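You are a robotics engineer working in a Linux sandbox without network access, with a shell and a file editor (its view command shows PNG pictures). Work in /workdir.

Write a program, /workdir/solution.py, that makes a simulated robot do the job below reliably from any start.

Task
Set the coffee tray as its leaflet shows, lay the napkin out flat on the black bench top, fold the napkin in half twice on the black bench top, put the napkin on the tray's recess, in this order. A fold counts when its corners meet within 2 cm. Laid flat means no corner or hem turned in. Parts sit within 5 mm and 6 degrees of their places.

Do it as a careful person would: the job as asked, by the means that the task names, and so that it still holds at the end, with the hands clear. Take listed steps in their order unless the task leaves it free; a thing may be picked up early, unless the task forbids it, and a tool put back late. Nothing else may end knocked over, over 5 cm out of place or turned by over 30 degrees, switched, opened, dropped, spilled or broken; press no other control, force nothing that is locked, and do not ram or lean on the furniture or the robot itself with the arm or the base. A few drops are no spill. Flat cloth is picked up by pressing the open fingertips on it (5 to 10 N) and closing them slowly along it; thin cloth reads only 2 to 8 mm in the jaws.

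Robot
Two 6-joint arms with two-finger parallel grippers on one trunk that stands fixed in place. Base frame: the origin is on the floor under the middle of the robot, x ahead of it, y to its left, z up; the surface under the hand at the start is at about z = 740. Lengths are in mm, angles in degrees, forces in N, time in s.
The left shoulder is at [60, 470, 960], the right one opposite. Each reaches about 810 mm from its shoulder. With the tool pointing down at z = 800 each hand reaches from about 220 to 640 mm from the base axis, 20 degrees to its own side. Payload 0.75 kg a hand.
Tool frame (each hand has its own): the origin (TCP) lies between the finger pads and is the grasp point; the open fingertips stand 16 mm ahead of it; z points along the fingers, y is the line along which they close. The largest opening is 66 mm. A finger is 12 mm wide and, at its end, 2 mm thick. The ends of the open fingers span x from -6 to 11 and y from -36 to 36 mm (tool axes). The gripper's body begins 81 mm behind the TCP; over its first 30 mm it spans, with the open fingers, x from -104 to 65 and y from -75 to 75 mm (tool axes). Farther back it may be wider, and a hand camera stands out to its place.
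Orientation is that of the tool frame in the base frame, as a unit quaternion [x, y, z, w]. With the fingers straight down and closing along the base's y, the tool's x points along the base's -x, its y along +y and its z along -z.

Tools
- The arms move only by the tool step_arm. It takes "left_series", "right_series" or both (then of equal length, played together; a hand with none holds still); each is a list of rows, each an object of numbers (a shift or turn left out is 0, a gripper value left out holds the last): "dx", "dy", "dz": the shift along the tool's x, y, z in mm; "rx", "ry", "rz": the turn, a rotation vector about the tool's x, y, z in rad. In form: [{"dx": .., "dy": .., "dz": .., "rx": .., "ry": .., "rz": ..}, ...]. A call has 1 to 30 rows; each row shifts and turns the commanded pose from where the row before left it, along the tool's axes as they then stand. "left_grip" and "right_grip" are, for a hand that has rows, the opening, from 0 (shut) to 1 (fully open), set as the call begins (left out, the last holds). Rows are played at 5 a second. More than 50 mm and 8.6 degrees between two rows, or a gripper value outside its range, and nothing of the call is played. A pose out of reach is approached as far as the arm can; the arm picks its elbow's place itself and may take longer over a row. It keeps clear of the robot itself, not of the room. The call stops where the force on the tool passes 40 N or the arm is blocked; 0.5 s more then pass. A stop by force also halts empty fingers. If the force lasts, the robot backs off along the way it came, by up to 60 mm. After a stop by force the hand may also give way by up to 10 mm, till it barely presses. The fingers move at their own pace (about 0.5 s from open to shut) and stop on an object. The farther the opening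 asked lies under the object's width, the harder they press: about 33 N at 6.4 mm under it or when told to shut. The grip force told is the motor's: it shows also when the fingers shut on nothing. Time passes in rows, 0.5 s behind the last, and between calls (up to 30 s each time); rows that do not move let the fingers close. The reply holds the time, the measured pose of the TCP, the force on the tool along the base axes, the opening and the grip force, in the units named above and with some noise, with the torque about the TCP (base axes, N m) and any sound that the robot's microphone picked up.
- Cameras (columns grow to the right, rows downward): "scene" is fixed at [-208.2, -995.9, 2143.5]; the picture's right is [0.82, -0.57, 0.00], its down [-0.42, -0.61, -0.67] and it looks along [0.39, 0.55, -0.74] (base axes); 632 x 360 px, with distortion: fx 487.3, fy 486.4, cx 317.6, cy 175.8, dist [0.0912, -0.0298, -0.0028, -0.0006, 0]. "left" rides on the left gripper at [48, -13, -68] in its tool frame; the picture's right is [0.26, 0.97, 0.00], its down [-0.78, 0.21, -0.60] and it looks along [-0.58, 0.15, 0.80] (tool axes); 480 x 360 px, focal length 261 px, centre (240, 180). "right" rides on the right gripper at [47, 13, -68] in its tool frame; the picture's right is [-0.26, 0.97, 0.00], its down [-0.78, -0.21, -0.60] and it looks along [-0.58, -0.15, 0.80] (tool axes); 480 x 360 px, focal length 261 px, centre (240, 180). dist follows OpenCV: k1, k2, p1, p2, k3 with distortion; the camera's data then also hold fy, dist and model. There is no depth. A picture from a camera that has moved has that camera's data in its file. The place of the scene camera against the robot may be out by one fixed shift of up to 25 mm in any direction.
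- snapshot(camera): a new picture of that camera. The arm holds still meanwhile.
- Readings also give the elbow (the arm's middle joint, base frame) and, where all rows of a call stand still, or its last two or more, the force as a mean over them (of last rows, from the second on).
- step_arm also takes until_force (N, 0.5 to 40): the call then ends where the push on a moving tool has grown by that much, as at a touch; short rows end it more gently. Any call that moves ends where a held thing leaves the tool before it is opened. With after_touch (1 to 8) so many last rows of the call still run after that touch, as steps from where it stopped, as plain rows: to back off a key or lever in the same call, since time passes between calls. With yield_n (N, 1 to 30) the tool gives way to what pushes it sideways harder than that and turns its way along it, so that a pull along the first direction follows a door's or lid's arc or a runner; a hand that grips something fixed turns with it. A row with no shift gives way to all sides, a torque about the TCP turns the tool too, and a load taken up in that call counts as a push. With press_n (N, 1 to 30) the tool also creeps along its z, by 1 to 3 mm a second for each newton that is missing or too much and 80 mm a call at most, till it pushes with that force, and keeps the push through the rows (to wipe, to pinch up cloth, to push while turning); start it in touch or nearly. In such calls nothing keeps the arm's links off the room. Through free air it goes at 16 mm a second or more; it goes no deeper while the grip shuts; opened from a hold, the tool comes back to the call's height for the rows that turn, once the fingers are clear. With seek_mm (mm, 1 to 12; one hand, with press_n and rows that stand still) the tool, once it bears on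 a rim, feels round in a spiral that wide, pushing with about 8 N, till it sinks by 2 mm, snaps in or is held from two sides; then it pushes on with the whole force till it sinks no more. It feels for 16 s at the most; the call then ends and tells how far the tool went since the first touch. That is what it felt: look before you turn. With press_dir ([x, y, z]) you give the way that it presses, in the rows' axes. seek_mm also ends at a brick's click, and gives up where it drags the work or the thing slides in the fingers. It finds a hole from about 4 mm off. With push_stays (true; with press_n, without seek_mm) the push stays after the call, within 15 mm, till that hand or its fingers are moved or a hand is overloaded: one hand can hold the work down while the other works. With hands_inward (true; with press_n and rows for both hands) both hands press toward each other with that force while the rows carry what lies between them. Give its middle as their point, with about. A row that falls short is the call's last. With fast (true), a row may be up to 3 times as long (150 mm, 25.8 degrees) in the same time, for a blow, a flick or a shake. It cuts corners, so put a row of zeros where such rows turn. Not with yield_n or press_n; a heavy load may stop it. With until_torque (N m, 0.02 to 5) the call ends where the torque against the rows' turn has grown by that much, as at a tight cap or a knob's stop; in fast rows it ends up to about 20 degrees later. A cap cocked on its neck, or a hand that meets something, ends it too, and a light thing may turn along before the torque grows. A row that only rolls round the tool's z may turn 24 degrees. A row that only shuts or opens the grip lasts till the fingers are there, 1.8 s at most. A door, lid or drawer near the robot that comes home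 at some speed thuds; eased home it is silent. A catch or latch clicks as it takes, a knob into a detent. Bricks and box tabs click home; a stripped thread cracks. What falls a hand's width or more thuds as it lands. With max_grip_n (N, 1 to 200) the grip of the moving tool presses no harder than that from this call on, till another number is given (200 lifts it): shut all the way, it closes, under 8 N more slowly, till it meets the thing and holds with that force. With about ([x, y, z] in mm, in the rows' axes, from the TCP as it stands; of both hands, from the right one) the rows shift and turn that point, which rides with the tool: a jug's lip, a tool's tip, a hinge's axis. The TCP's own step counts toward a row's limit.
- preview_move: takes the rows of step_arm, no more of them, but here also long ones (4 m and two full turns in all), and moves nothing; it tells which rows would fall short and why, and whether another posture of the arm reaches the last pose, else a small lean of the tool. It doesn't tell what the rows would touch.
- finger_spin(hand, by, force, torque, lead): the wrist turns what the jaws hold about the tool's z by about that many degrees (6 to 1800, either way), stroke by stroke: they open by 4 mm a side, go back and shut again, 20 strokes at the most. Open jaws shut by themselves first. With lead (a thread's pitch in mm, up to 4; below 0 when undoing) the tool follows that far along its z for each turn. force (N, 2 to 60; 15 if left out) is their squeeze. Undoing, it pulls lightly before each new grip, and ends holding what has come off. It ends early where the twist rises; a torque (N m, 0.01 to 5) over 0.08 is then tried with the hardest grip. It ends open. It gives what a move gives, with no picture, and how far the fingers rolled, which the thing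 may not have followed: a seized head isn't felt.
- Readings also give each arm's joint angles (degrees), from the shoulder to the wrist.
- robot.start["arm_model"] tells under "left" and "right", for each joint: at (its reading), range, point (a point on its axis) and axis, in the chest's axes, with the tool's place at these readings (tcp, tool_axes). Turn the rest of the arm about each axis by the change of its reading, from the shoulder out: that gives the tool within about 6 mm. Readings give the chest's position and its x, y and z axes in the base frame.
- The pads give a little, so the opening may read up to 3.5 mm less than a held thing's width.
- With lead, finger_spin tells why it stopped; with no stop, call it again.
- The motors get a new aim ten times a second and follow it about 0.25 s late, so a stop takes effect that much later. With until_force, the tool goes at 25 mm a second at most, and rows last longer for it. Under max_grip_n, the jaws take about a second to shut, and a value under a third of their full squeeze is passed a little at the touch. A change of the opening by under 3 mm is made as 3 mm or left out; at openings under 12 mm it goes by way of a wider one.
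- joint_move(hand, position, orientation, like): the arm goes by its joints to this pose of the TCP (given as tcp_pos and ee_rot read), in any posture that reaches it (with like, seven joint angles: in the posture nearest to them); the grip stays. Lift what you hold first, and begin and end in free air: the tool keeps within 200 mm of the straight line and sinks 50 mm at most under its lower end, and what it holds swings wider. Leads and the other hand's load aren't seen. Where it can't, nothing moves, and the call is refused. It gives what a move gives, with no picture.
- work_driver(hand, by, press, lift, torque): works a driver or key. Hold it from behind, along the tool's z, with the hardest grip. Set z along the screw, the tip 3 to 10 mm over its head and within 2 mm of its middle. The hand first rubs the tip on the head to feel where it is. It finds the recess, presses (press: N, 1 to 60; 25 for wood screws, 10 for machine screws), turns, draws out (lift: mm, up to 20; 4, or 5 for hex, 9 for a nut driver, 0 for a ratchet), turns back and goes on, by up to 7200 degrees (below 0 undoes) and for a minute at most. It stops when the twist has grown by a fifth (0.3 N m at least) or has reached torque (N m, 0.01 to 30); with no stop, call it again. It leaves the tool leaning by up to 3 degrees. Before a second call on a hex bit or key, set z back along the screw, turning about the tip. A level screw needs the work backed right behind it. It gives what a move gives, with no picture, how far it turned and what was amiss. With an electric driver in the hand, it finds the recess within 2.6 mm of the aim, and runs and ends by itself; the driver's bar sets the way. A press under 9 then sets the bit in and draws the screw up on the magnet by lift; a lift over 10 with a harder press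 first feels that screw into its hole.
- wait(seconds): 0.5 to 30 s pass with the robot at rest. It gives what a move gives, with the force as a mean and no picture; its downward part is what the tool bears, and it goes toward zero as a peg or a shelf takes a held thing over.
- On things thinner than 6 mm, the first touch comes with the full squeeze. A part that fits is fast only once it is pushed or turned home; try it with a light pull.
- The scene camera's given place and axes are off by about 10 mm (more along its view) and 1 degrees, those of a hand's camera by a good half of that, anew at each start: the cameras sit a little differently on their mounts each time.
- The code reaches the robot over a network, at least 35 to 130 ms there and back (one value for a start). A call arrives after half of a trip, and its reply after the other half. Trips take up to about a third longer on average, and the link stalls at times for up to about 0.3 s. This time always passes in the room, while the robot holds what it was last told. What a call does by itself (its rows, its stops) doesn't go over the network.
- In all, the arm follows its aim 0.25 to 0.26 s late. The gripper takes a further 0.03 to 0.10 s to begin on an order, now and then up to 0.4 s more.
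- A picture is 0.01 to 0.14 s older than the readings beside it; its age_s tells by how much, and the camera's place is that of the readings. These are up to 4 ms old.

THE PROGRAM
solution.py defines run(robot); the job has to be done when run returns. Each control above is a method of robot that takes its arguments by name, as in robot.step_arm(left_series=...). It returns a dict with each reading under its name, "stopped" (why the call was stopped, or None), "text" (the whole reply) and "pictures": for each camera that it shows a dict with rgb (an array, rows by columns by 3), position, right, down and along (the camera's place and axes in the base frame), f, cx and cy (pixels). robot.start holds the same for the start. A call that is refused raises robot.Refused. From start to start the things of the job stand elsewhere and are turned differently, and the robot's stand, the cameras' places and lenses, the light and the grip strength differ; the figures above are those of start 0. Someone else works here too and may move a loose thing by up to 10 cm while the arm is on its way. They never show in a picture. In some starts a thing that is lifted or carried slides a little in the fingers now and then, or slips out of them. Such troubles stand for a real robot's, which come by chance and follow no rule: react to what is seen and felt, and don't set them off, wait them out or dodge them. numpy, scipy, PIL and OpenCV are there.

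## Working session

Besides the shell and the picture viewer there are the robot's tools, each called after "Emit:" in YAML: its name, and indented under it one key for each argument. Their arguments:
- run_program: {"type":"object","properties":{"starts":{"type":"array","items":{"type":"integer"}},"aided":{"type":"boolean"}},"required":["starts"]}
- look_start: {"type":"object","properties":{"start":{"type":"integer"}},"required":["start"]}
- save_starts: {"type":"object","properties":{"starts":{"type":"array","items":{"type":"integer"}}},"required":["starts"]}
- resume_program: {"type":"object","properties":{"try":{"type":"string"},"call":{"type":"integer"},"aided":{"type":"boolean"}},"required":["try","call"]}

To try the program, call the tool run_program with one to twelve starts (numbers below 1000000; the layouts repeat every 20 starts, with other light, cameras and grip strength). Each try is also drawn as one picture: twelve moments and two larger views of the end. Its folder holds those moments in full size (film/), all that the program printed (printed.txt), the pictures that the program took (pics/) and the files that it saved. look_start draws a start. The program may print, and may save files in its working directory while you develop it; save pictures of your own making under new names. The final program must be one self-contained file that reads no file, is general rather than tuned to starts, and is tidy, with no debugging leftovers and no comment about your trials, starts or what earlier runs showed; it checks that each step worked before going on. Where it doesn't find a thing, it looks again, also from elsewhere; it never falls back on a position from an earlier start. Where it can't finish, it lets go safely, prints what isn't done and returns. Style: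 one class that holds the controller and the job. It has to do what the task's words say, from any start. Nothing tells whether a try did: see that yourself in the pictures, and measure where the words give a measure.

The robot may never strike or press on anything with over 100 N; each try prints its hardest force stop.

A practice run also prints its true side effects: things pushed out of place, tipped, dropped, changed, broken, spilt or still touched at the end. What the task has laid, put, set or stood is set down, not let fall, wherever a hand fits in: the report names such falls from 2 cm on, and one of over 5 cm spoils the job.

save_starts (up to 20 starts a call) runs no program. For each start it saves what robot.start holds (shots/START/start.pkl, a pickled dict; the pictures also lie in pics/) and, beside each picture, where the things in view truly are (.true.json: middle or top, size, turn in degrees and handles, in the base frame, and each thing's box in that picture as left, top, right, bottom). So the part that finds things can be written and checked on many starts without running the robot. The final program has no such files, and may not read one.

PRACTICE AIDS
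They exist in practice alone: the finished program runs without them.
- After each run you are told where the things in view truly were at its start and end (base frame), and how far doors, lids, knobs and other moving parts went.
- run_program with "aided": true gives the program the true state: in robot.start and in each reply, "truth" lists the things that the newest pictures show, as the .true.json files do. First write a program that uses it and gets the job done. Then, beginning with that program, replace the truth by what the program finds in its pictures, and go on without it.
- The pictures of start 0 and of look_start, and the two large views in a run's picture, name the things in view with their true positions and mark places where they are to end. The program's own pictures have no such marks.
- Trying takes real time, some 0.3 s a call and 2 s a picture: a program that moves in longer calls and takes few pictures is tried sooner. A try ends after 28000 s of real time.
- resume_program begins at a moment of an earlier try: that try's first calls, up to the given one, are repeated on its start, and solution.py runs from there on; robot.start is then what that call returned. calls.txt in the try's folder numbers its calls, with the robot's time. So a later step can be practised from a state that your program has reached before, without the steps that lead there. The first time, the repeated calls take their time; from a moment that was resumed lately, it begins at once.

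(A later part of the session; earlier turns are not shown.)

```bash
cd /workdir; wc -l src/*.py; cat src/00_head.py src/05_helpers.py
```

```text
   78 src/00_head.py
   85 src/05_helpers.py
  228 src/10_arm.py
  111 src/20_camera.py
  234 src/30_tray.py
   59 src/40_room.py
  149 src/42_parts_see.py
  176 src/45_parts_move.py
   74 src/50_napkin.py
   86 src/60_cloth.py
  123 src/65_spread.py
   24 src/80_dev.py
 1427 total
"""Sets the coffee tray, then spreads the napkin, folds it twice and lays it in the tray's recess.

Lengths are in mm and angles in degrees.  Poses are (position, rotation matrix) in the base frame.
The tray doubles as a calibration target: every picture of it refines a model of each arm's errors.
"""
import itertools
from types import SimpleNamespace as Record

import cv2
import numpy as np
from scipy import ndimage
from scipy.spatial.transform import Rotation

UP = np.array([0.0, 0.0, 1.0])
SIDE = {"left": -1, "right": 1}

# Arm: link lengths, joint limits kept a little inside the true ones, and the joints' softness.
UPPER_ARM, ELBOW_OFFSET, FOREARM, HAND = 300.0, 60.0, 300.0, 200.0
JOINT_LOW = np.array([-100.0, -60.0, 27.0, -150.0, 12.0, -168.0])
JOINT_HIGH = np.array([100.0, 70.5, 160.0, 150.0, 120.0, 168.0])
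COMPLIANCE = np.array([1.0, 0.19, 0.21, 3.0, 1.2, 3.0])  # degrees per N m
STAND_X = 256.0  # how near a low gripper's body may come to the robot's stand
FREE_FORCE = 2.0  # the upward force that friction makes a hand read on its way down

# Gripper, in the tool frame; a finger's y counts outward from half the opening.
OPENING = 66.0
GRIP = 20.0  # squeeze on the parts, N
TIP = np.array([2.5, 0.0, 16.5])
FINGER_SECTIONS = ((17.0, -2.0, 8.0, 0.0, 2.5), (-36.0, -24.0, 27.0, 4.0, 26.0), (-70.0, -22.0, 22.0, 4.0, 27.0))
BODY_BOXES = (((-23, -76, -99), (21, 76, -75)), ((15, -26, -96), (68, 26, -66)), ((-118, -23, -138), (-20, 23, -95)),
              ((-40, -32, -230), (32, 32, -95)))

# Spread of the arm errors: joint offsets, base shift, base lean, camera shift, camera turn.
ERROR_SPREAD = np.array([0.7, 0.7, 1.0, 2.5, 2.0, 2.0, 5, 5, 3, 0.35, 0.35, 5, 5, 5, 0.8, 0.8, 0.8])
ERRORS = {"left": np.arange(17), "right": np.arange(17, 34)}
TRAY_POSE = np.arange(34, 37)

# Tray, in its own frame: u points from the recess to the seats, v to the left.
BENCH_Z, RECESS_Z, PLATE_Z, RIM_Z = 740.0, 748.0, 755.0, 758.0
TRAY_HALF = np.array([172.0, 115.0])
PLATE_U, RECESS_U = 26.0, -69.0
SEATS = {"glass": (132.5, 72.8, 21.1), "dish": (132.5, 0.0, 25.6), "pumpkin": (132.5, -72.8, 23.1),
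         "pot": (61.7, 72.8, 25.4), "jug": (61.7, 0.0, 19.6), "saucer": (61.7, -72.8, 27.4)}

# The parts in the leaflet's order.
#   rim: height, then the radii of the edges seen there; bulge: half height of a rounded body
#   hue: log(R/G), log(G/B) and log brightness against the bench; patch: the radii between which that colour shows
#   grip: width, height and pad depth of the hold; lug: reach and radius of a handle or spout
#   on: the part that carries it; foot: the height of its foot when set; yaw and period: its turn when set
PARTS = {name: Record(**{"bulge": 0.0, "lug": None, "on": None, "foot": 749.0, "yaw": None, "period": 360.0, **spec})
         for name, spec in dict(
    glass=dict(radius=23.0, height=72.0, rim=(72.0, 21.3, 23.1), hue=(0.0, 0.0, 0.1), patch=(0, 20), grip=(45, 60, 9)),
    dish=dict(radius=24.5, height=12.0, rim=(11.5, 22.0, 24.8), hue=(0.23, 0.8, 0.4), patch=(0, 22), grip=(49, 9, 3)),
    candle=dict(radius=19.0, height=22.0, rim=(22.0, 19.1), hue=(0.02, 0.08, 1.1), patch=(0, 18), grip=(38, 16, 5),
                on="dish", foot=751.0),
    pumpkin=dict(radius=25.5, height=46.0, rim=(19.0, 25.0), hue=(0.55, 0.85, 0.45), patch=(6, 22), grip=(49, 20, 6),
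                 bulge=21.0, yaw=0.0, period=36.0),
    pot=dict(radius=25.0, height=38.0, rim=(38.0, 22.0, 24.8), hue=(0.42, 0.1, 0.2), patch=(22.5, 25), grip=(49, 28, 9)),
    lid=dict(radius=26.0, height=26.0, rim=(12.0, 26.0), hue=(0.15, 0.24, 0.65), patch=(0, 24), grip=(17, 21, 4),
             on="pot", foot=782.0),
    jug=dict(radius=20.5, height=52.0, rim=(52.0, 15.0, 18.3), hue=(0.02, 0.08, 1.0), patch=(15, 18), grip=(41, 24, 9),
             lug=(18.0, 6.0), yaw=90.0),
    saucer=dict(radius=29.0, height=16.0, rim=(16.0, 29.1), hue=(0.02, 0.08, 1.0), patch=(0, 28), grip=(57, 13, 4)),
    cup=dict(radius=26.5, height=50.0, rim=(50.0, 23.8, 26.7), hue=(-0.22, 0.14, 0.2), patch=(24, 26.5), grip=(53, 40, 9),
             lug=(35.0, 9.0), yaw=-90.0, on="saucer", foot=753.0),
).items()}

HEADINGS, TILTS = np.arange(-180.0, 180.0, 6.0), np.arange(-24.0, 45.0, 4.0)  # the holds that are tried

# The bench in the frame of the tray as first seen: where parts may stand and where the napkin has room (each as near
# right and far left corner), the wall, the two leaning leaflets (foot, end, side) and the next table's things.
PARTS_AREA = np.array([[-215.0, -312.0], [350.0, 85.0]])
BENCH_FREE = np.array([[-205.0, 117.0], [222.0, 500.0]])
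WALL_U = 378.0
LEAFLETS = ((218.0, 90.0, 1), (170.0, -308.0, -1))
CLUTTER_V, CLUTTER_Z = -335.0, 772.0

NAPKIN = 290.0  # side

def turn(axis, degrees):
    """Rotation matrix about the x, y or z axis."""
    c, s = np.cos(np.radians(degrees)), np.sin(np.radians(degrees))
    if axis == "x":
        return np.array([[1, 0, 0], [0, c, -s], [0, s, c]])
    if axis == "y":
        return np.array([[c, 0, s], [0, 1, 0], [-s, 0, c]])
    return np.array([[c, -s, 0], [s, c, 0], [0, 0, 1]])


def spin(vector):
    """Rotation matrix of a rotation vector in degrees."""
    return cv2.Rodrigues(np.radians(np.asarray(vector, float)))[0]


def spin_vector(matrix):
    return np.degrees(Rotation.from_matrix(matrix).as_rotvec())


def tool_axes(heading, tilt=0.0):
    """Tool orientation whose camera looks toward `heading`; a positive tilt leans the fingers that way."""
    return turn("z", heading) @ turn("y", 180.0 - tilt)


def wrap(degrees, period=360.0):
    return (degrees + period / 2) % period - period / 2


def bearing(vector):
    return np.degrees(np.arctan2(vector[1], vector[0]))


def direction(degrees):
    """Level unit vector (or vectors) at the given bearing."""
    a = np.radians(degrees)
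    return np.stack([np.cos(a), np.sin(a), np.zeros_like(a)], -1)


def length(vectors):
    return np.linalg.norm(vectors, axis=-1)


def unit(vectors):
    return vectors / np.maximum(length(vectors), 1e-9)[..., None]


def at_height(point, z):
    return np.array([point[0], point[1], z], float)


def box_corners(low, high):
    return np.array(np.meshgrid(*zip(low, high), indexing="ij"), float).reshape(3, -1).T


def sample(image, pixels, outside=0.0):
    """Bilinear samples of an image at an array of (column, row) positions."""
    flat = np.clip(pixels, -1e4, 1e4).reshape(-1, pixels.shape[-2], 2).astype(np.float32)
    values = cv2.remap(image, flat, None, cv2.INTER_LINEAR, borderValue=(outside,) * 4)
    return values.reshape(pixels.shape[:-1] + image.shape[2:])


class CoffeeTrayJob:
    """Controller of the two arms, and the job that it does."""

    class Trouble(Exception):
        """A step that cannot be finished."""

    def __init__(self, robot):
        self.robot = robot
        self.reading, self.gap, self.command, self.mount = {}, {}, {}, {}
        self.note(robot.start)
        for hand in SIDE:
            position, axes = self.command[hand] = self.reading[hand]
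            eye, eye_axes = self.given_pose(robot.start["pictures"][hand])
            self.mount[hand] = axes.T @ (eye - position), axes.T @ eye_axes
        self.estimate = np.zeros(37)
        self.sightings = []
        self.trace = [] #DEV
        self.covariance = np.eye(34) #DEV
        self.parts, self.heading, self.skins = {}, {}, {}
        self.held = {hand: None for hand in SIDE}
        self.friction = {hand: np.zeros((2, 6)) for hand in SIDE}
        self.adrift = set()
```

```bash
cd /workdir; cat src/10_arm.py src/20_camera.py
```

```text
    # ---------------------------------------------------------------- kinematics

    @staticmethod
    def shoulder(hand):
        return np.array([60.0, -470.0 * SIDE[hand], 960.0])

    def forward(self, hand, q):
        """Tool pose of the ideal arm."""
        side = SIDE[hand]
        axes = turn("z", side * q[0]) @ turn("y", q[1])
        position = self.shoulder(hand) + axes @ [ELBOW_OFFSET, 0.0, UPPER_ARM]
        axes = axes @ turn("y", q[2])
        position = position + FOREARM * axes[:, 2]
        axes = axes @ turn("z", side * q[3]) @ turn("y", q[4]) @ turn("z", side * q[5])
        return position + HAND * axes[:, 2], axes

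    def inverse(self, hand, position, axes):
        """Joint angles of the ideal arm, elbow up; a pose out of reach gives the stretched arm."""
        side, upper = SIDE[hand], np.hypot(ELBOW_OFFSET, UPPER_ARM)
        wrist = position - HAND * axes[:, 2] - self.shoulder(hand)
        bend = np.arccos(np.clip((wrist @ wrist - upper ** 2 - FOREARM ** 2) / (2 * upper * FOREARM), -1, 1))
        crook = np.arctan2(ELBOW_OFFSET, UPPER_ARM)
        lean = np.arctan2(np.hypot(*wrist[:2]), wrist[2])
        lean -= np.arctan2(FOREARM * np.sin(bend), upper + FOREARM * np.cos(bend))
        swing = np.arctan2(wrist[1], wrist[0])
        m = (turn("z", np.degrees(swing)) @ turn("y", np.degrees(lean + bend))).T @ axes
        return np.degrees([side * swing, lean - crook, bend + crook, side * np.arctan2(m[1, 2], m[0, 2]),
                           np.arccos(np.clip(m[2, 2], -1, 1)), side * np.arctan2(m[2, 1], -m[2, 0])])

    def true_pose(self, hand, q, errors=None):
        """Where the tool really is when the joints read q."""
        errors = self.estimate[ERRORS[hand]] if errors is None else errors
        position, axes = self.forward(hand, q + errors[:6])
        lean, base = spin([errors[9], errors[10], 0.0]), self.shoulder(hand)
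        return base + errors[6:9] + lean @ (position - base), lean @ axes

    def joints_for(self, hand, position, axes):
        """The joint readings at which the tool really has this pose."""
        errors = self.estimate[ERRORS[hand]]
        lean, base = spin([errors[9], errors[10], 0.0]), self.shoulder(hand)
        return self.inverse(hand, base + lean.T @ (position - base - errors[6:9]), lean.T @ axes) - errors[:6]

    def reaches(self, hand, position, axes, margin=0.0):
        """Whether the joints allow this pose, with the gripper clear of the robot's stand."""
        q = self.joints_for(hand, position, axes)
        x, _, z = self.forward(hand, q)[0] - 100 * axes[:, 2]
        clear = z > 1000 or x > STAND_X - 0.45 * max(z - 857, 0)
        return bool(clear and np.all(q > JOINT_LOW + margin) and np.all(q < JOINT_HIGH - margin))

    def joints(self, hand):
        return self.inverse(hand, *self.reading[hand])

    def pose(self, hand):
        return self.true_pose(hand, self.joints(hand))

    def camera_on_tool(self, hand, errors=None):
        errors = self.estimate[ERRORS[hand]] if errors is None else errors
        return self.mount[hand][0] + errors[11:14], spin(errors[14:17]) @ self.mount[hand][1]

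    # ---------------------------------------------------------------- motion

    def note(self, reply):
        for hand in SIDE:
            axes = Rotation.from_quat(reply[hand + "_ee_rot"]).as_matrix()
            self.reading[hand] = np.array(reply[hand + "_tcp_pos"], float), axes
            self.gap[hand] = reply[hand + "_finger_gap"]
        self.reply = reply

    def dead_band(self, hand, q):
        """Middle and half width of the range in which a joint's command may lie off its angle at rest."""
        upper, fore, tool = np.sin(np.radians([q[1] + 11.3, q[1] + q[2], q[1] + q[2] + q[4]]))
        weight = 6.2 * upper + 3.6 * fore + 0.65 * tool + 0.12  # rough torque at the shoulder, N m
        low, high = self.friction[hand]
        half = np.array([0.1, 0.45 + 0.05 * weight, 0.3, 0.15, 0.2, 0.2])
        return (np.array([0.0, -0.1 - 0.15 * weight, -0.25, 0.0, 0.0, 0.0]) + (high + low) / 2,
                np.maximum(half + (high - low) / 2, 0.4 * half))

    def play(self, aims, gap=None, step=48.0, **options):
        """Sends each hand in `aims` through its commanded joint angles; tells whether no stop came."""
        rows, poses = {hand: [] for hand in aims}, {hand: [self.command[hand]] for hand in aims}
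        for postures in zip(*aims.values()):
            moves = []
            for hand, q in zip(aims, postures):
                (position, axes), (goal, goal_axes) = poses[hand][-1], self.forward(hand, q)
                moves.append((goal - position, spin_vector(axes.T @ goal_axes)))
            count = int(max(max(1, np.ceil(length(a) / step), np.ceil(length(b) / 8.4)) for a, b in moves))
            for hand, (shift, rotation) in zip(aims, moves):
                for _ in range(count):
                    position, axes = poses[hand][-1]
                    values = np.r_[axes.T @ shift, np.radians(rotation)] / count
                    rows[hand].append(dict(zip(("dx", "dy", "dz", "rx", "ry", "rz"), values.tolist())))
                    poses[hand].append((position + shift / count, axes @ spin(rotation / count)))
        if gap is not None:
            options.update({hand + "_grip": float(np.clip(gap / OPENING, 0, 1)) for hand in aims})
        for first in range(0, max(map(len, rows.values())), 30):
            series = {hand + "_series": rows[hand][first:first + 30] for hand in aims}
            self.note(self.robot.step_arm(**series, **options))
            if self.reply["stopped"] or any("out of reach" in key for key in self.reply):
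                self.command.update({hand: self.reading[hand] for hand in aims})
                self.adrift.update(aims)
                self.log("STOPPED", self.reply["stopped"], [v for k, v in self.reply.items() if "out of reach" in k]) #DEV
                return False
            self.command.update({hand: poses[hand][:first + 31][-1] for hand in aims})
        return True

    def give(self, hand, q, force):
        """Angles by which the soft joints must be led for the fingertips to exert this force."""
        poses = [self.forward(hand, q + 0.01 * e) for e in np.vstack([np.zeros(6), np.eye(6)])]
        tips = np.array([position + axes @ TIP for position, axes in poses])
        return COMPLIANCE * ((tips[1:] - tips[0]) @ force) / np.radians(0.01) / 1000

    def follow(self, paths, rest=0, **options):
        """Moves each hand through the joint angles of its path, leading each joint by its friction.

        `rest` more rows let the arm come to a stand, and the friction is learnt from where it does.
        """
        aims, ways = {hand: [] for hand in paths}, {}
        for hand, path in paths.items():
            if hand in self.adrift and self.tip(hand)[2] > RIM_Z + 60:
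                self.synchronise(hand)
            first = before = self.joints(hand)
            middle, half = self.dead_band(hand, before)
            drag = np.clip((self.inverse(hand, *self.command[hand]) - before - middle) / half, -1, 1)
            for q in path + path[-1:] * rest:
                middle, half = self.dead_band(hand, q)
                drag = np.clip(drag + (q - before) / 0.12, -1, 1)
                aims[hand].append(q + middle + half * drag)
                before = q
            ways[hand] = np.where((before - first) * drag > 1.0, np.trunc(drag), 0)
        if not self.play(aims, **options):
            return False
        for hand, way in ways.items():
            if rest and hand not in self.adrift and self.tip(hand)[2] > BENCH_Z + 10:
                short = np.clip(paths[hand][-1] - self.joints(hand), -0.6, 0.6)
                self.friction[hand] += 0.3 * short * np.array([way < 0, way > 0])
        return True

    def bear_down(self, hand, force, floor, tries=5):
        """Leads the fingertips down until they press with this force; `floor` is where they should touch."""
        felt = self.reply[hand + "_ft_force"][2] - FREE_FORCE
        for _ in range(tries):
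            q, (position, axes) = self.joints(hand), self.pose(hand)
            air = np.clip(self.tip(hand)[2] - floor, 0, 8) if felt < 2.5 else 0.0
            lead = self.joints_for(hand, position - air * UP, axes) - q + self.give(hand, q, (felt - force) * UP)
            aim = self.inverse(hand, *self.command[hand]) + lead
            if not self.play({hand: [aim, aim, aim]}):
                return False
            felt = self.reply.get(hand + "_mean force", self.reply[hand + "_ft_force"])[2] - FREE_FORCE
            if felt > force - 1.5:
                return True
        return False

    def straight(self, hand, start, goal, step):
        """Joint angles along the straight line between two tool poses."""
        rotation = spin_vector(start[1].T @ goal[1])
        count = int(max(1, np.ceil(length(goal[0] - start[0]) / step), np.ceil(length(rotation) / 7.0)))
        return [self.joints_for(hand, start[0] + (goal[0] - start[0]) * t, start[1] @ spin(rotation * t))
                for t in np.arange(1, count + 1) / count]

    def sweep(self, hand, start, goal, step=38.0):
        """Joint angles evenly spaced between two postures."""
        ways = [self.forward(hand, start + (goal - start) * t) for t in np.linspace(0, 1, 5)]
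        travel = sum(length(b[0] - a[0]) for a, b in zip(ways, ways[1:]))
        turning = sum(length(spin_vector(a[1].T @ b[1])) for a, b in zip(ways, ways[1:]))
        count = int(max(1, np.ceil(travel / step), np.ceil(turning / 7.2)))
        return [start + (goal - start) * t for t in np.arange(1, count + 1) / count]

    def line_to(self, hand, position, axes=None, step=25.0, **options):
        start = self.pose(hand)
        goal = np.asarray(position, float), start[1] if axes is None else axes
        return self.follow({hand: self.straight(hand, start, goal, step)}, **options)

    def swing_to(self, hand, position, axes, **options):
        """Takes an empty hand to a pose by its joints, arching over what stands in the way."""
        start, goal = self.joints(hand), self.joints_for(hand, np.asarray(position, float), axes)
        path = self.sweep(hand, start, goal)
        share = np.arange(1, len(path) + 1) / len(path)
        least = min(25.0, *(self.clearance(*self.true_pose(hand, q), OPENING) - 2 for q in (start, goal)))
        for arch in range(0, 31, 5):
            raised = list(path - np.outer(np.sqrt(4 * share * (1 - share)), [0, arch, 0, 0, 0, 0]))
            if all(self.clearance(*self.true_pose(hand, q), OPENING) > least for q in raised):
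                break
        if arch: self.log("arch", hand, arch, round(least)) #DEV
        return self.follow({hand: raised}, **options)

    def set_gap(self, hand, gap, **options):
        return self.play({hand: [self.inverse(hand, *self.command[hand])]}, gap=gap, **options)

    def synchronise(self, hand):
        """Makes the commanded pose known, by commanding it outright where the arm stands."""
        q = self.joints(hand)
        position, axes = self.forward(hand, q + self.dead_band(hand, q)[0])
        try:
            self.note(self.robot.joint_move(hand=hand, position=position.tolist(), like=np.insert(q, 2, 0).tolist(),
                                            orientation=Rotation.from_matrix(axes).as_quat().tolist()))
            self.command[hand] = self.reading[hand] if self.reply["stopped"] else (position, axes)
            self.adrift.discard(hand)
        except self.robot.Refused:
            pass

    def settle(self, hand, position, axes, point=np.zeros(3), within=(0.8, 1.5, 1.0), tries=6):
        """Works a point of the tool onto its place against the joints' friction.

        `within` holds the level distance, the height and the angle that may remain.
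        """
        scale = np.repeat(within, (2, 1, 3))

        def miss(q):
            now, now_axes = self.true_pose(hand, q)
            return np.r_[now + now_axes @ point - position - axes @ point, spin_vector(now_axes @ axes.T)] / scale

        for attempt in range(tries + 1):
            q = self.joints(hand)
            left = miss(q)
            self.trace.append(left * scale) #DEV
            if max(length(left[:2]), abs(left[2]), length(left[3:])) < 1:
                return True
            slopes = np.array([miss(q + 0.01 * e) - left for e in np.eye(6)]).T / 0.01
            step = -np.linalg.solve(slopes.T @ slopes + np.diag([1, 8, 3, 1, 1, 1]), slopes.T @ left)
            aim = self.inverse(hand, *self.command[hand])
            middle, half = self.dead_band(hand, q)
            slack = np.maximum(half - np.sign(step) * (aim - q - middle), 0) * (np.abs(step) > 0.25 * half)
            if attempt == tries or not self.play({hand: [aim + step + 0.7 * np.sign(step) * slack] * 4}):
                return False

    def park(self, hand):
        self.swing_to(hand, [270.0, -440.0 * SIDE[hand], 1020.0], tool_axes(0))

    # ---------------------------------------------------------------- pictures

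    @staticmethod
    def given_pose(picture):
        axes = np.stack([picture["right"], picture["down"], picture["along"]], 1)
        return np.array(picture["position"], float), Rotation.from_matrix(axes).as_matrix()

    def make_view(self, camera, picture):
        eye, axes = self.given_pose(picture)
        rgb = cv2.GaussianBlur(np.asarray(picture["rgb"], np.float32), (0, 0), 0.7)
        view = Record(camera=camera, rgb=rgb, eye=eye, axes=axes, dist=picture.get("dist"),
                      focal=np.array([picture["f"], picture.get("fy", picture["f"])]),
                      centre=np.array([picture["cx"], picture["cy"]]) - 0.5,
                      free=np.ones(rgb.shape[:2], np.float32))
        if camera in SIDE:
            tool = axes @ self.mount[camera][1].T
            view.q, view.gap = self.inverse(camera, eye - tool @ self.mount[camera][0], tool), self.gap[camera]
            self.place_view(view)
        return view

    def snap(self, camera):
        return self.make_view(camera, self.robot.snapshot(camera=camera)["pictures"][camera])

    def camera_pose(self, hand, q, errors):
        position, axes = self.true_pose(hand, q, errors)
        eye, eye_axes = self.camera_on_tool(hand, errors)
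        return position + axes @ eye, axes @ eye_axes

    def place_view(self, view):
        """Brings a hand camera's pose, and the mask of what its fingers leave free, up to the calibration."""
        view.tool = self.true_pose(view.camera, view.q)
        view.eye, view.axes = self.camera_pose(view.camera, view.q, self.estimate[ERRORS[view.camera]])
        view.free = np.ones(view.rgb.shape[:2], np.float32)
        for piece in self.finger_pieces(view.gap):
            self.blank(view, view.free, view.tool[0] + piece @ view.tool[1].T)

    @staticmethod
    def project(view, points, pose=None):
        """Pixels of points; those behind the camera land far outside the picture."""
        eye, axes = pose or (view.eye, view.axes)
        local = (points - eye) @ axes
        xy = local[..., :2] / np.maximum(local[..., 2:], 1e-3)
        if view.dist is not None:
            k1, k2, p1, p2, k3 = view.dist
            x, y = xy[..., 0], xy[..., 1]
            r2 = np.minimum(x * x + y * y, 1.0)
            radial = 1 + r2 * (k1 + r2 * (k2 + r2 * k3))
            xy = np.stack([x * radial + 2 * p1 * x * y + p2 * (r2 + 2 * x * x),
                           y * radial + 2 * p2 * x * y + p1 * (r2 + 2 * y * y)], -1)
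        return xy * view.focal + view.centre

    def blank(self, view, mask, points, grow=3):
        """Clears the convex outline of these points in a mask."""
        points = points[(points - view.eye) @ view.axes[:, 2] > 4]
        if len(points) > 2:
            hull = cv2.convexHull(np.clip(self.project(view, points), -5000, 5000).round().astype(np.int32))
            cv2.fillConvexPoly(mask, hull, 0)
            if grow:
                cv2.polylines(mask, [hull], True, 0, 2 * grow)

    def from_above(self, view, image, grid, outside=0.0):
        """An image resampled at a grid of points in the room."""
        return sample(image, self.project(view, grid), outside)

    @staticmethod
    def level_grid(low, high, z, pitch):
        """Points of a level rectangle; the first index runs along x, the second along y."""
        x, y = np.meshgrid(np.arange(low[0], high[0], pitch), np.arange(low[1], high[1], pitch), indexing="ij")
        return np.stack([x, y, np.full(x.shape, z)], -1)

    def across(self, view, points, tangents, outward, pose):
        """Pixels of points on an edge, and the edge's outward normals in the picture."""
        pixels = self.project(view, points, pose)
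        along = unit(self.project(view, points + 0.1 * tangents, pose) - pixels)
        normals = along[:, ::-1] * [-1, 1]
        side = np.sum((self.project(view, points + 0.1 * outward, pose) - pixels) * normals, 1)
        return pixels, normals * np.where(side < 0, -1, 1)[:, None]

    @staticmethod
    def profiles(image, free, pixels, normals, reach):
        """Slopes of an image per pixel along lines across an edge, the offsets, and where they are seen."""
        offsets = np.arange(-np.ceil(reach) - 1, np.ceil(reach) + 1.1, 0.5)
        lines = pixels[:, None] + offsets[:, None] * normals[:, None]
        return np.gradient(sample(image, lines), 0.5, axis=1), offsets, sample(free, lines) > 0.99

    @staticmethod
    def peaks(response, offsets, seen, least):
        """Offset of the strongest response on each line, and whether it is a clear one."""
        response = np.where(ndimage.minimum_filter1d(seen, 3, axis=1, mode="constant"), response, -np.inf)
        best = np.clip(response.argmax(1), 1, len(offsets) - 2)
        a, b, c = (np.maximum(response[np.arange(len(best)), best + k], -1e3) for k in (-1, 0, 1))
        found = (b > least) & (a > -1e3) & (c > -1e3) & seen[:, len(offsets) // 2]
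        return offsets[best] + 0.5 * np.clip(0.5 * (a - c) / np.minimum(a - 2 * b + c, -1e-6), -0.5, 0.5), found

    def aim(self, hand, target, distance, axes):
        """Tool position at which the hand's camera looks at a target from this distance."""
        eye, eye_axes = self.camera_on_tool(hand)
        return target - axes @ (eye + distance * eye_axes[:, 2])

    def look_down(self, hand, target, distance, heading=None):
        """Takes a picture of a place from as steeply above it as the arm allows."""
        heading = bearing(target - self.shoulder(hand)) if heading is None else heading
        for tilt in range(-24, 61, 4):
            axes = tool_axes(heading, tilt)
            position = self.aim(hand, target, distance, axes)
            if self.reaches(hand, position, axes, 4):
                break
        self.swing_to(hand, position, axes, gap=OPENING, rest=3)
        self.heading[hand] = heading
        return self.snap(hand)
```

```bash
cd /workdir; cat src/30_tray.py src/40_room.py
```

```text
    # ---------------------------------------------------------------- tray and calibration

    def on_tray(self, points, pose=None):
        """Base coordinates of points given in the tray's frame."""
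        x, y, yaw = self.estimate[TRAY_POSE] if pose is None else pose
        return np.asarray(points, float) @ turn("z", yaw).T + [x, y, 0.0]

    def to_tray(self, points, pose=None):
        x, y, yaw = self.estimate[TRAY_POSE] if pose is None else pose
        return (np.asarray(points, float) - [x, y, 0.0]) @ turn("z", yaw)

    @property
    def bench(self):
        """The tray's pose when first seen, which is the bench's frame."""
        return self.sightings[0].tray if self.sightings else self.estimate[TRAY_POSE]

    @staticmethod
    def tray_edges(eye):
        """Points and outward normals of the tray's outline and seats, and which belong to the outline."""
        points, normals = [], []
        for axis, count in ((0, 32), (1, 48)):
            for sign in (-1, 1):
                side = np.zeros((count, 3))
                side[:, axis] = sign * TRAY_HALF[axis]
                side[:, 1 - axis] = np.linspace(-1, 1, count) * (TRAY_HALF[1 - axis] - 4)
                side[:, 2] = np.where(side[:, 0] > PLATE_U, PLATE_Z, RIM_Z)
                if sign * eye[axis] > TRAY_HALF[axis]:
                    side[:, 2] = BENCH_Z
                points.append(side)
                normals.append(np.tile(np.eye(3)[axis] * sign, (count, 1)))
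        ring = direction(np.arange(0, 360, 11.25))
        for u, v, radius in SEATS.values():
            points.append([u, v, PLATE_Z] + radius * ring)
            normals.append(ring)
        points = np.vstack(points)
        return points, np.vstack(normals), np.arange(len(points)) < 160

    @staticmethod
    def redness(rgb):
        return np.log((rgb[..., 0] + 8) / (rgb[..., 2] + 8))

    def find_tray(self, views):
        """Rough pose of the tray: an oak-coloured rectangle with the dark bench around it."""
        pitch = 5.0
        grid = self.level_grid((150, -600), (900, 600), PLATE_Z, pitch)
        oak, dark, seen = (np.zeros(grid.shape[:2], np.float32) for _ in range(3))
        for view in views:
            rgb, free = self.from_above(view, view.rgb, grid), self.from_above(view, self.tray_free(view), grid)
            red, green = self.redness(rgb), np.log((rgb[..., 1] + 8) / (rgb[..., 2] + 8))
            oak += free * ((red > 0.18) & (red < 0.85) & (green > 0.3 * red) & (green < 0.8 * red))
            dark += free * ((red < 0.12) & (rgb.mean(2) < 120))
            seen += free
        within, without = (1.6 * oak - 0.6 * seen) / np.maximum(seen, 1), (dark - oak) / np.maximum(seen, 1)
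        best = -np.inf
        for yaw in range(-30, 31, 2):
            local = np.abs(self.level_grid((-225, -225), (226, 226), 0.0, pitch) @ turn("z", yaw))[..., :2]
            outside = (local - TRAY_HALF).max(-1)
            inside, around = np.float32(outside < 0), np.float32((outside > 0) & (outside < 25))
            score = (cv2.filter2D(within, -1, inside / inside.sum(), borderType=cv2.BORDER_CONSTANT)
                     + 0.4 * cv2.filter2D(without, -1, around / around.sum(), borderType=cv2.BORDER_CONSTANT))
            if score.max() > best:
                best, pose = score.max(), np.r_[grid[np.unravel_index(score.argmax(), score.shape)][:2], yaw]
        self.tray_score = best #DEV
        return pose if best > 0.35 else None

    def tray_free(self, view):
        """Mask of the picture without the fingers and the known parts."""
        free = view.free.copy()
        for part in self.parts.values():
            self.blank(view, free, self.part_hull(part))
        return free

    @staticmethod
    def moved(pose, change):
        """A camera's pose in the tray's frame after a turn about the tray's middle and a shift."""
        rotation = spin(change[3:])
        return rotation @ (pose[0] - PLATE_Z * UP) + PLATE_Z * UP + change[:3], rotation @ pose[1]

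    def camera_over_tray(self, hand, q, errors, tray):
        eye, axes = self.camera_pose(hand, q, errors)
        back = turn("z", -tray[2])
        return back @ (eye - [tray[0], tray[1], 0.0]), back @ axes

    def sight_tray(self, view, tray, doubt):
        """The camera's pose over the tray as the edges in its picture tell it, or None if these do not fit.

        The search begins with the tray at the pose `tray` and reaches `doubt` pixels.
        """
        start = self.camera_over_tray(view.camera, view.q, self.estimate[ERRORS[view.camera]], tray)
        image = np.dstack([view.rgb[..., 2] - view.rgb[..., 0], view.rgb.mean(2)])
        free, change = self.tray_free(view), np.zeros(6)
        stiffness = np.diag(1 / (doubt * np.array([1.5, 1.5, 1.0, 0.2, 0.2, 0.4])) ** 2)
        for reach in np.maximum(doubt * np.array([1, 1, 0.6, 0.35, 0.2, 0.1, 0, 0]), 2.5):
            pose = self.moved(start, change)
            points, outward, outline = self.tray_edges(pose[0])
            pixels, normals = self.across(view, points, np.cross(outward, UP), outward, pose)
            slope, offsets, seen = self.profiles(image, free, pixels, normals, reach)
            miss, found = self.peaks(np.where(outline[:, None], slope[..., 0], slope[..., 1]), offsets, seen, 3.0)
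            found &= outline | (reach < 7)
            moved = [self.project(view, points, self.moved(start, change + 0.01 * e)) for e in np.eye(6)]
            rows = (np.sum((np.array(moved) - pixels) * normals, 2).T / 0.01)[found]
            noise = np.where(points[found, 2] == BENCH_Z, 1.5, 0.6) * max(1.0, reach / 3)
            step, information, left = self.robust_fit(rows, miss[found], noise, stiffness, -change)
            change += step
        fits, shown = np.sum(np.abs(left) < 0.9), np.sum(sample(free, pixels) > 0.99)
        view.fit = int(fits), int(shown), change.round(1) #DEV
        if fits < max(25, 0.6 * shown):
            return None
        play = np.diag(np.array([0.4, 0.4, 0.4, 0.08, 0.08, 0.08]) ** 2)
        weight = np.linalg.cholesky(np.linalg.inv(np.linalg.inv(information - 0.99 * stiffness) + play)).T
        return Record(hand=view.camera, q=view.q, pose=self.moved(start, change), weight=weight, tray=np.array(tray))

    @staticmethod
    def robust_fit(rows, wanted, noise, stiffness, prior):
        """Solves rows @ step = wanted against outliers; gives the step, its information and what is left over."""
        step = np.zeros(len(prior))
        for _ in range(6):
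            weight = 1 / (noise ** 2 + 2 * (wanted - rows @ step) ** 2)
            information = stiffness + rows.T * weight @ rows
            step = np.linalg.solve(information, stiffness @ prior + rows.T * weight @ wanted)
        return step, information, wanted - rows @ step

    def sighting_miss(self, sighting, values):
        """By how many of its own errors a sighting differs from the arm's errors and tray pose in `values`."""
        eye, axes = self.camera_over_tray(sighting.hand, sighting.q, values[:17], values[17:])
        rotation = spin_vector(axes @ sighting.pose[1].T)
        return sighting.weight @ np.r_[eye - self.moved(sighting.pose, np.r_[0, 0, 0, rotation])[0], rotation]

    def adjust(self):
        """Fits both arms' errors to all sightings of the tray, which may have been moved now and then."""
        count = len(self.sightings)
        state = np.concatenate([self.estimate[:34]] + [sighting.tray for sighting in self.sightings])
        prior = np.diag(np.r_[1 / ERROR_SPREAD ** 2, 1 / ERROR_SPREAD ** 2, np.full(3 * count, 1e-6)])
        for stage in range(5):
            matrix, pull = prior.copy(), -prior[:, :34] @ state[:34]
            for k, sighting in enumerate(self.sightings):
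                tray = 34 + 3 * k + np.arange(3)
                used = np.r_[ERRORS[sighting.hand], tray]
                miss = self.sighting_miss(sighting, state[used])
                if stage == 0 or k > count - 8:
                    sighting.rows = np.array([self.sighting_miss(sighting, state[used] + 0.01 * e) - miss
                                              for e in np.eye(20)]).T / 0.01
                trust = 1 / (1 + (stage > 1) * miss @ miss / 15)
                matrix[np.ix_(used, used)] += trust * sighting.rows.T @ sighting.rows
                pull[used] -= trust * sighting.rows.T @ miss
                sighting.miss = miss @ miss #DEV
                if k:
                    tie = np.hstack([np.eye(3), -np.eye(3)]) / (sighting.drift * np.array([[1], [1], [0.25]]))
                    matrix[np.ix_(np.r_[tray, tray - 3], np.r_[tray, tray - 3])] += tie.T @ tie
                    pull[np.r_[tray, tray - 3]] -= tie.T @ tie @ state[np.r_[tray, tray - 3]]
            state += np.linalg.solve(matrix, pull)
        for sighting, tray in zip(self.sightings, state[34:].reshape(-1, 3)):
            sighting.tray = tray
        self.estimate = np.r_[state[:34], state[-3:]]
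        self.covariance = np.linalg.inv(matrix)[:34, :34] #DEV

    def calibrate(self, view, drift=0.1, search=False):
        """Refines the arm's errors and the tray's pose from one picture; tells whether the tray was seen in it.

        `drift` is how far the tray may have been nudged since the last picture; with `search` it may be anywhere.
        """
        tray = self.find_tray([view]) if search else self.estimate[TRAY_POSE]
        sighting = None if tray is None else self.sight_tray(view, tray, 18.0 if search else 6.0)
        if sighting is None:
            return False
        sighting.drift = drift
        self.sightings.append(sighting)
        self.adjust()
        if length(self.sighting_miss(sighting, self.estimate[np.r_[ERRORS[view.camera], TRAY_POSE]])) > 8:
            sighting.drift = 100.0
            self.adjust()
        self.place_view(view)
        return True

    @staticmethod
    def finger_pieces(gap):
        """Corners of convex pieces that make up the fingers."""
        return [np.array([(x, side * (gap / 2 + y), z) for z, *spans in FINGER_SECTIONS[k:k + 2]
                          for x in spans[:2] for y in spans[2:]]) for side in (-1, 1) for k in (0, 1)]

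    def survey_poses(self, hand, count=7):
        """Poses, as unlike each other as can be, from which the hand's camera sees most of the tray."""
        target = self.on_tray([30.0, 0.0, PLATE_Z])
        outward = bearing(target - self.shoulder(hand))
        view = self.make_view(hand, self.robot.start["pictures"][hand])
        marks = self.on_tray(self.tray_edges(np.zeros(3))[0])
        poses, joints = [], []
        for swing, tilt, roll, distance, back in itertools.product(
                (0, -35, 35), (0, -15, 15, 30, 45), (0, -90, 90, 160), (310, 240), (0, 70, 140)):
            axes = tool_axes(outward + swing, tilt) @ turn("z", SIDE[hand] * roll)
            position = self.aim(hand, target - back * direction(outward), distance, axes)
            if position[2] > 890 and self.reaches(hand, position, axes, 4):
                eye, eye_axes = self.camera_on_tool(hand)
                pixels = self.project(view, marks, (position + axes @ eye, axes @ eye_axes))
                if sample(view.free, pixels).mean() > 0.45 and length(position - target) < 400:
                    poses.append((position, axes))
                    joints.append(self.joints_for(hand, position, axes) / [20, 15, 25, 50, 25, 70])
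        apart = length(np.array(joints)[:, None] - joints)
        chosen = [0]
        while len(chosen) < min(count, len(poses)):
            chosen.append(int(apart[chosen].min(0).argmax()))
        order = [chosen.pop(0)]
        while chosen:
            order.append(chosen.pop(int(apart[order[-1], chosen].argmin())))
        return [poses[k] for k in order]

    def locate_tray(self):
        """Finds the tray and calibrates both arms on it."""
        views = [self.make_view(hand, self.robot.start["pictures"][hand]) for hand in SIDE]
        for hand in SIDE:
            self.synchronise(hand)
            self.park(hand)
        pose = self.find_tray(views + [self.snap("scene")])
        for hand in SIDE:
            if pose is None:
                self.swing_to(hand, [330.0, -200.0 * SIDE[hand], 1060.0], tool_axes(35.0 * SIDE[hand]), gap=OPENING)
                views.append(self.snap(hand))
                self.park(hand)
                pose = self.find_tray(views)
        if pose is None:
            raise self.Trouble("the tray was not found")
        self.estimate[TRAY_POSE] = pose
        self.calibrate(self.look_down("right", self.on_tray([0.0, 0.0, PLATE_Z]), 400), search=True)
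        self.park("right")

    def calibrate_arm(self, hand):
        good = 0
        for position, axes in self.survey_poses(hand):
            self.swing_to(hand, position, axes, gap=OPENING, rest=3)
            view = self.snap(hand)
            good += self.calibrate(view, search=True)
            self.log("calibrate", hand, view.q.round(), getattr(view, "fit", None), self.estimate[TRAY_POSE], [round(s.miss) for s in self.sightings]) #DEV
        if good < 4:
            raise self.Trouble("the %s arm could not be calibrated on the tray" % hand)

    # ---------------------------------------------------------------- keeping clear

    @staticmethod
    def skin(corners, pitch):
        """Points on the faces of a six-sided piece, given by its corners in the order of `box_corners`."""
        cube = corners.reshape(2, 2, 2, 3)
        counts = [int(length(np.diff(cube, axis=k)).max() / pitch) + 2 for k in range(3)]
        shares = np.stack(np.meshgrid(*[np.linspace(0, 1, n) for n in counts], indexing="ij"), -1).reshape(-1, 3)
        shares = shares[np.any((shares == 0) | (shares == 1), 1)]
        a, b, c = (np.stack([1 - share, share], 1) for share in shares.T)
        return np.einsum("ni,nj,nk,ijkl->nl", a, b, c, cube)

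    def gripper_skin(self, gap):
        """Points on the gripper's surface in the tool frame: those of the fingers, and those of the body."""
        key = round(gap)
        if key not in self.skins:
            self.skins[key] = (np.vstack([self.skin(piece, 7.0) for piece in self.finger_pieces(key)]),
                               np.vstack([self.skin(box_corners(*box), 14.0) for box in BODY_BOXES]))
        return self.skins[key]

    def room_around(self, points, spared=(), tray=True):
        """Least distance of these points from the fixtures, the tray and all parts but the spared ones."""
        u, v, z = self.to_tray(points, self.bench).T
        room = min((WALL_U - u).min(), np.maximum(v - CLUTTER_V, z - CLUTTER_Z).min(),
                   *(np.maximum(0.89 * (foot - u) + 0.45 * (z - BENCH_Z), side * (end - v)).min() for foot, end, side in LEAFLETS))
        if tray:
            local = self.to_tray(points)
            rim = np.where(local[:, 0] > PLATE_U + 3, PLATE_Z, RIM_Z)
            room = min(room, np.maximum((np.abs(local[:, :2]) - TRAY_HALF).max(1), z - rim).min())
        for name, part in self.parts.items():
            if name not in spared:
                room = min(room, self.distance_to(self.posts(part), points))
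        return room

    def clearance(self, position, axes, gap, spared=(), over_tray=False):
        """Room around the gripper; its fingers may come near the spared parts, the bench and, if so told, the tray."""
        fingers, body = (position + points @ axes.T for points in self.gripper_skin(gap))
        return min(self.room_around(fingers, spared, not over_tray), self.room_around(body), body[:, 2].min() - BENCH_Z)

    @staticmethod
    def posts(part):
        """Upright cylinders that hold a part, each as x, y, radius and top."""
        spec = PARTS[part.name]
        posts = [[*part.foot[:2], spec.radius, part.foot[2] + spec.height]]
        if spec.lug:
            posts.append([*(part.foot + spec.lug[0] * direction(part.yaw))[:2], spec.lug[1], posts[0][3]])
        return np.array(posts)

    @staticmethod
    def distance_to(posts, points):
        return min(np.maximum(np.hypot(points[:, 0] - x, points[:, 1] - y) - radius, points[:, 2] - top).min()
                   for x, y, radius, top in posts)

    def part_hull(self, part):
        """Points around a part."""
        ring = direction(np.arange(0, 360, 30))
        return np.vstack([[x, y, z] + 1.04 * radius * ring for x, y, radius, top in self.posts(part)
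                          for z in (part.foot[2], top)])
```

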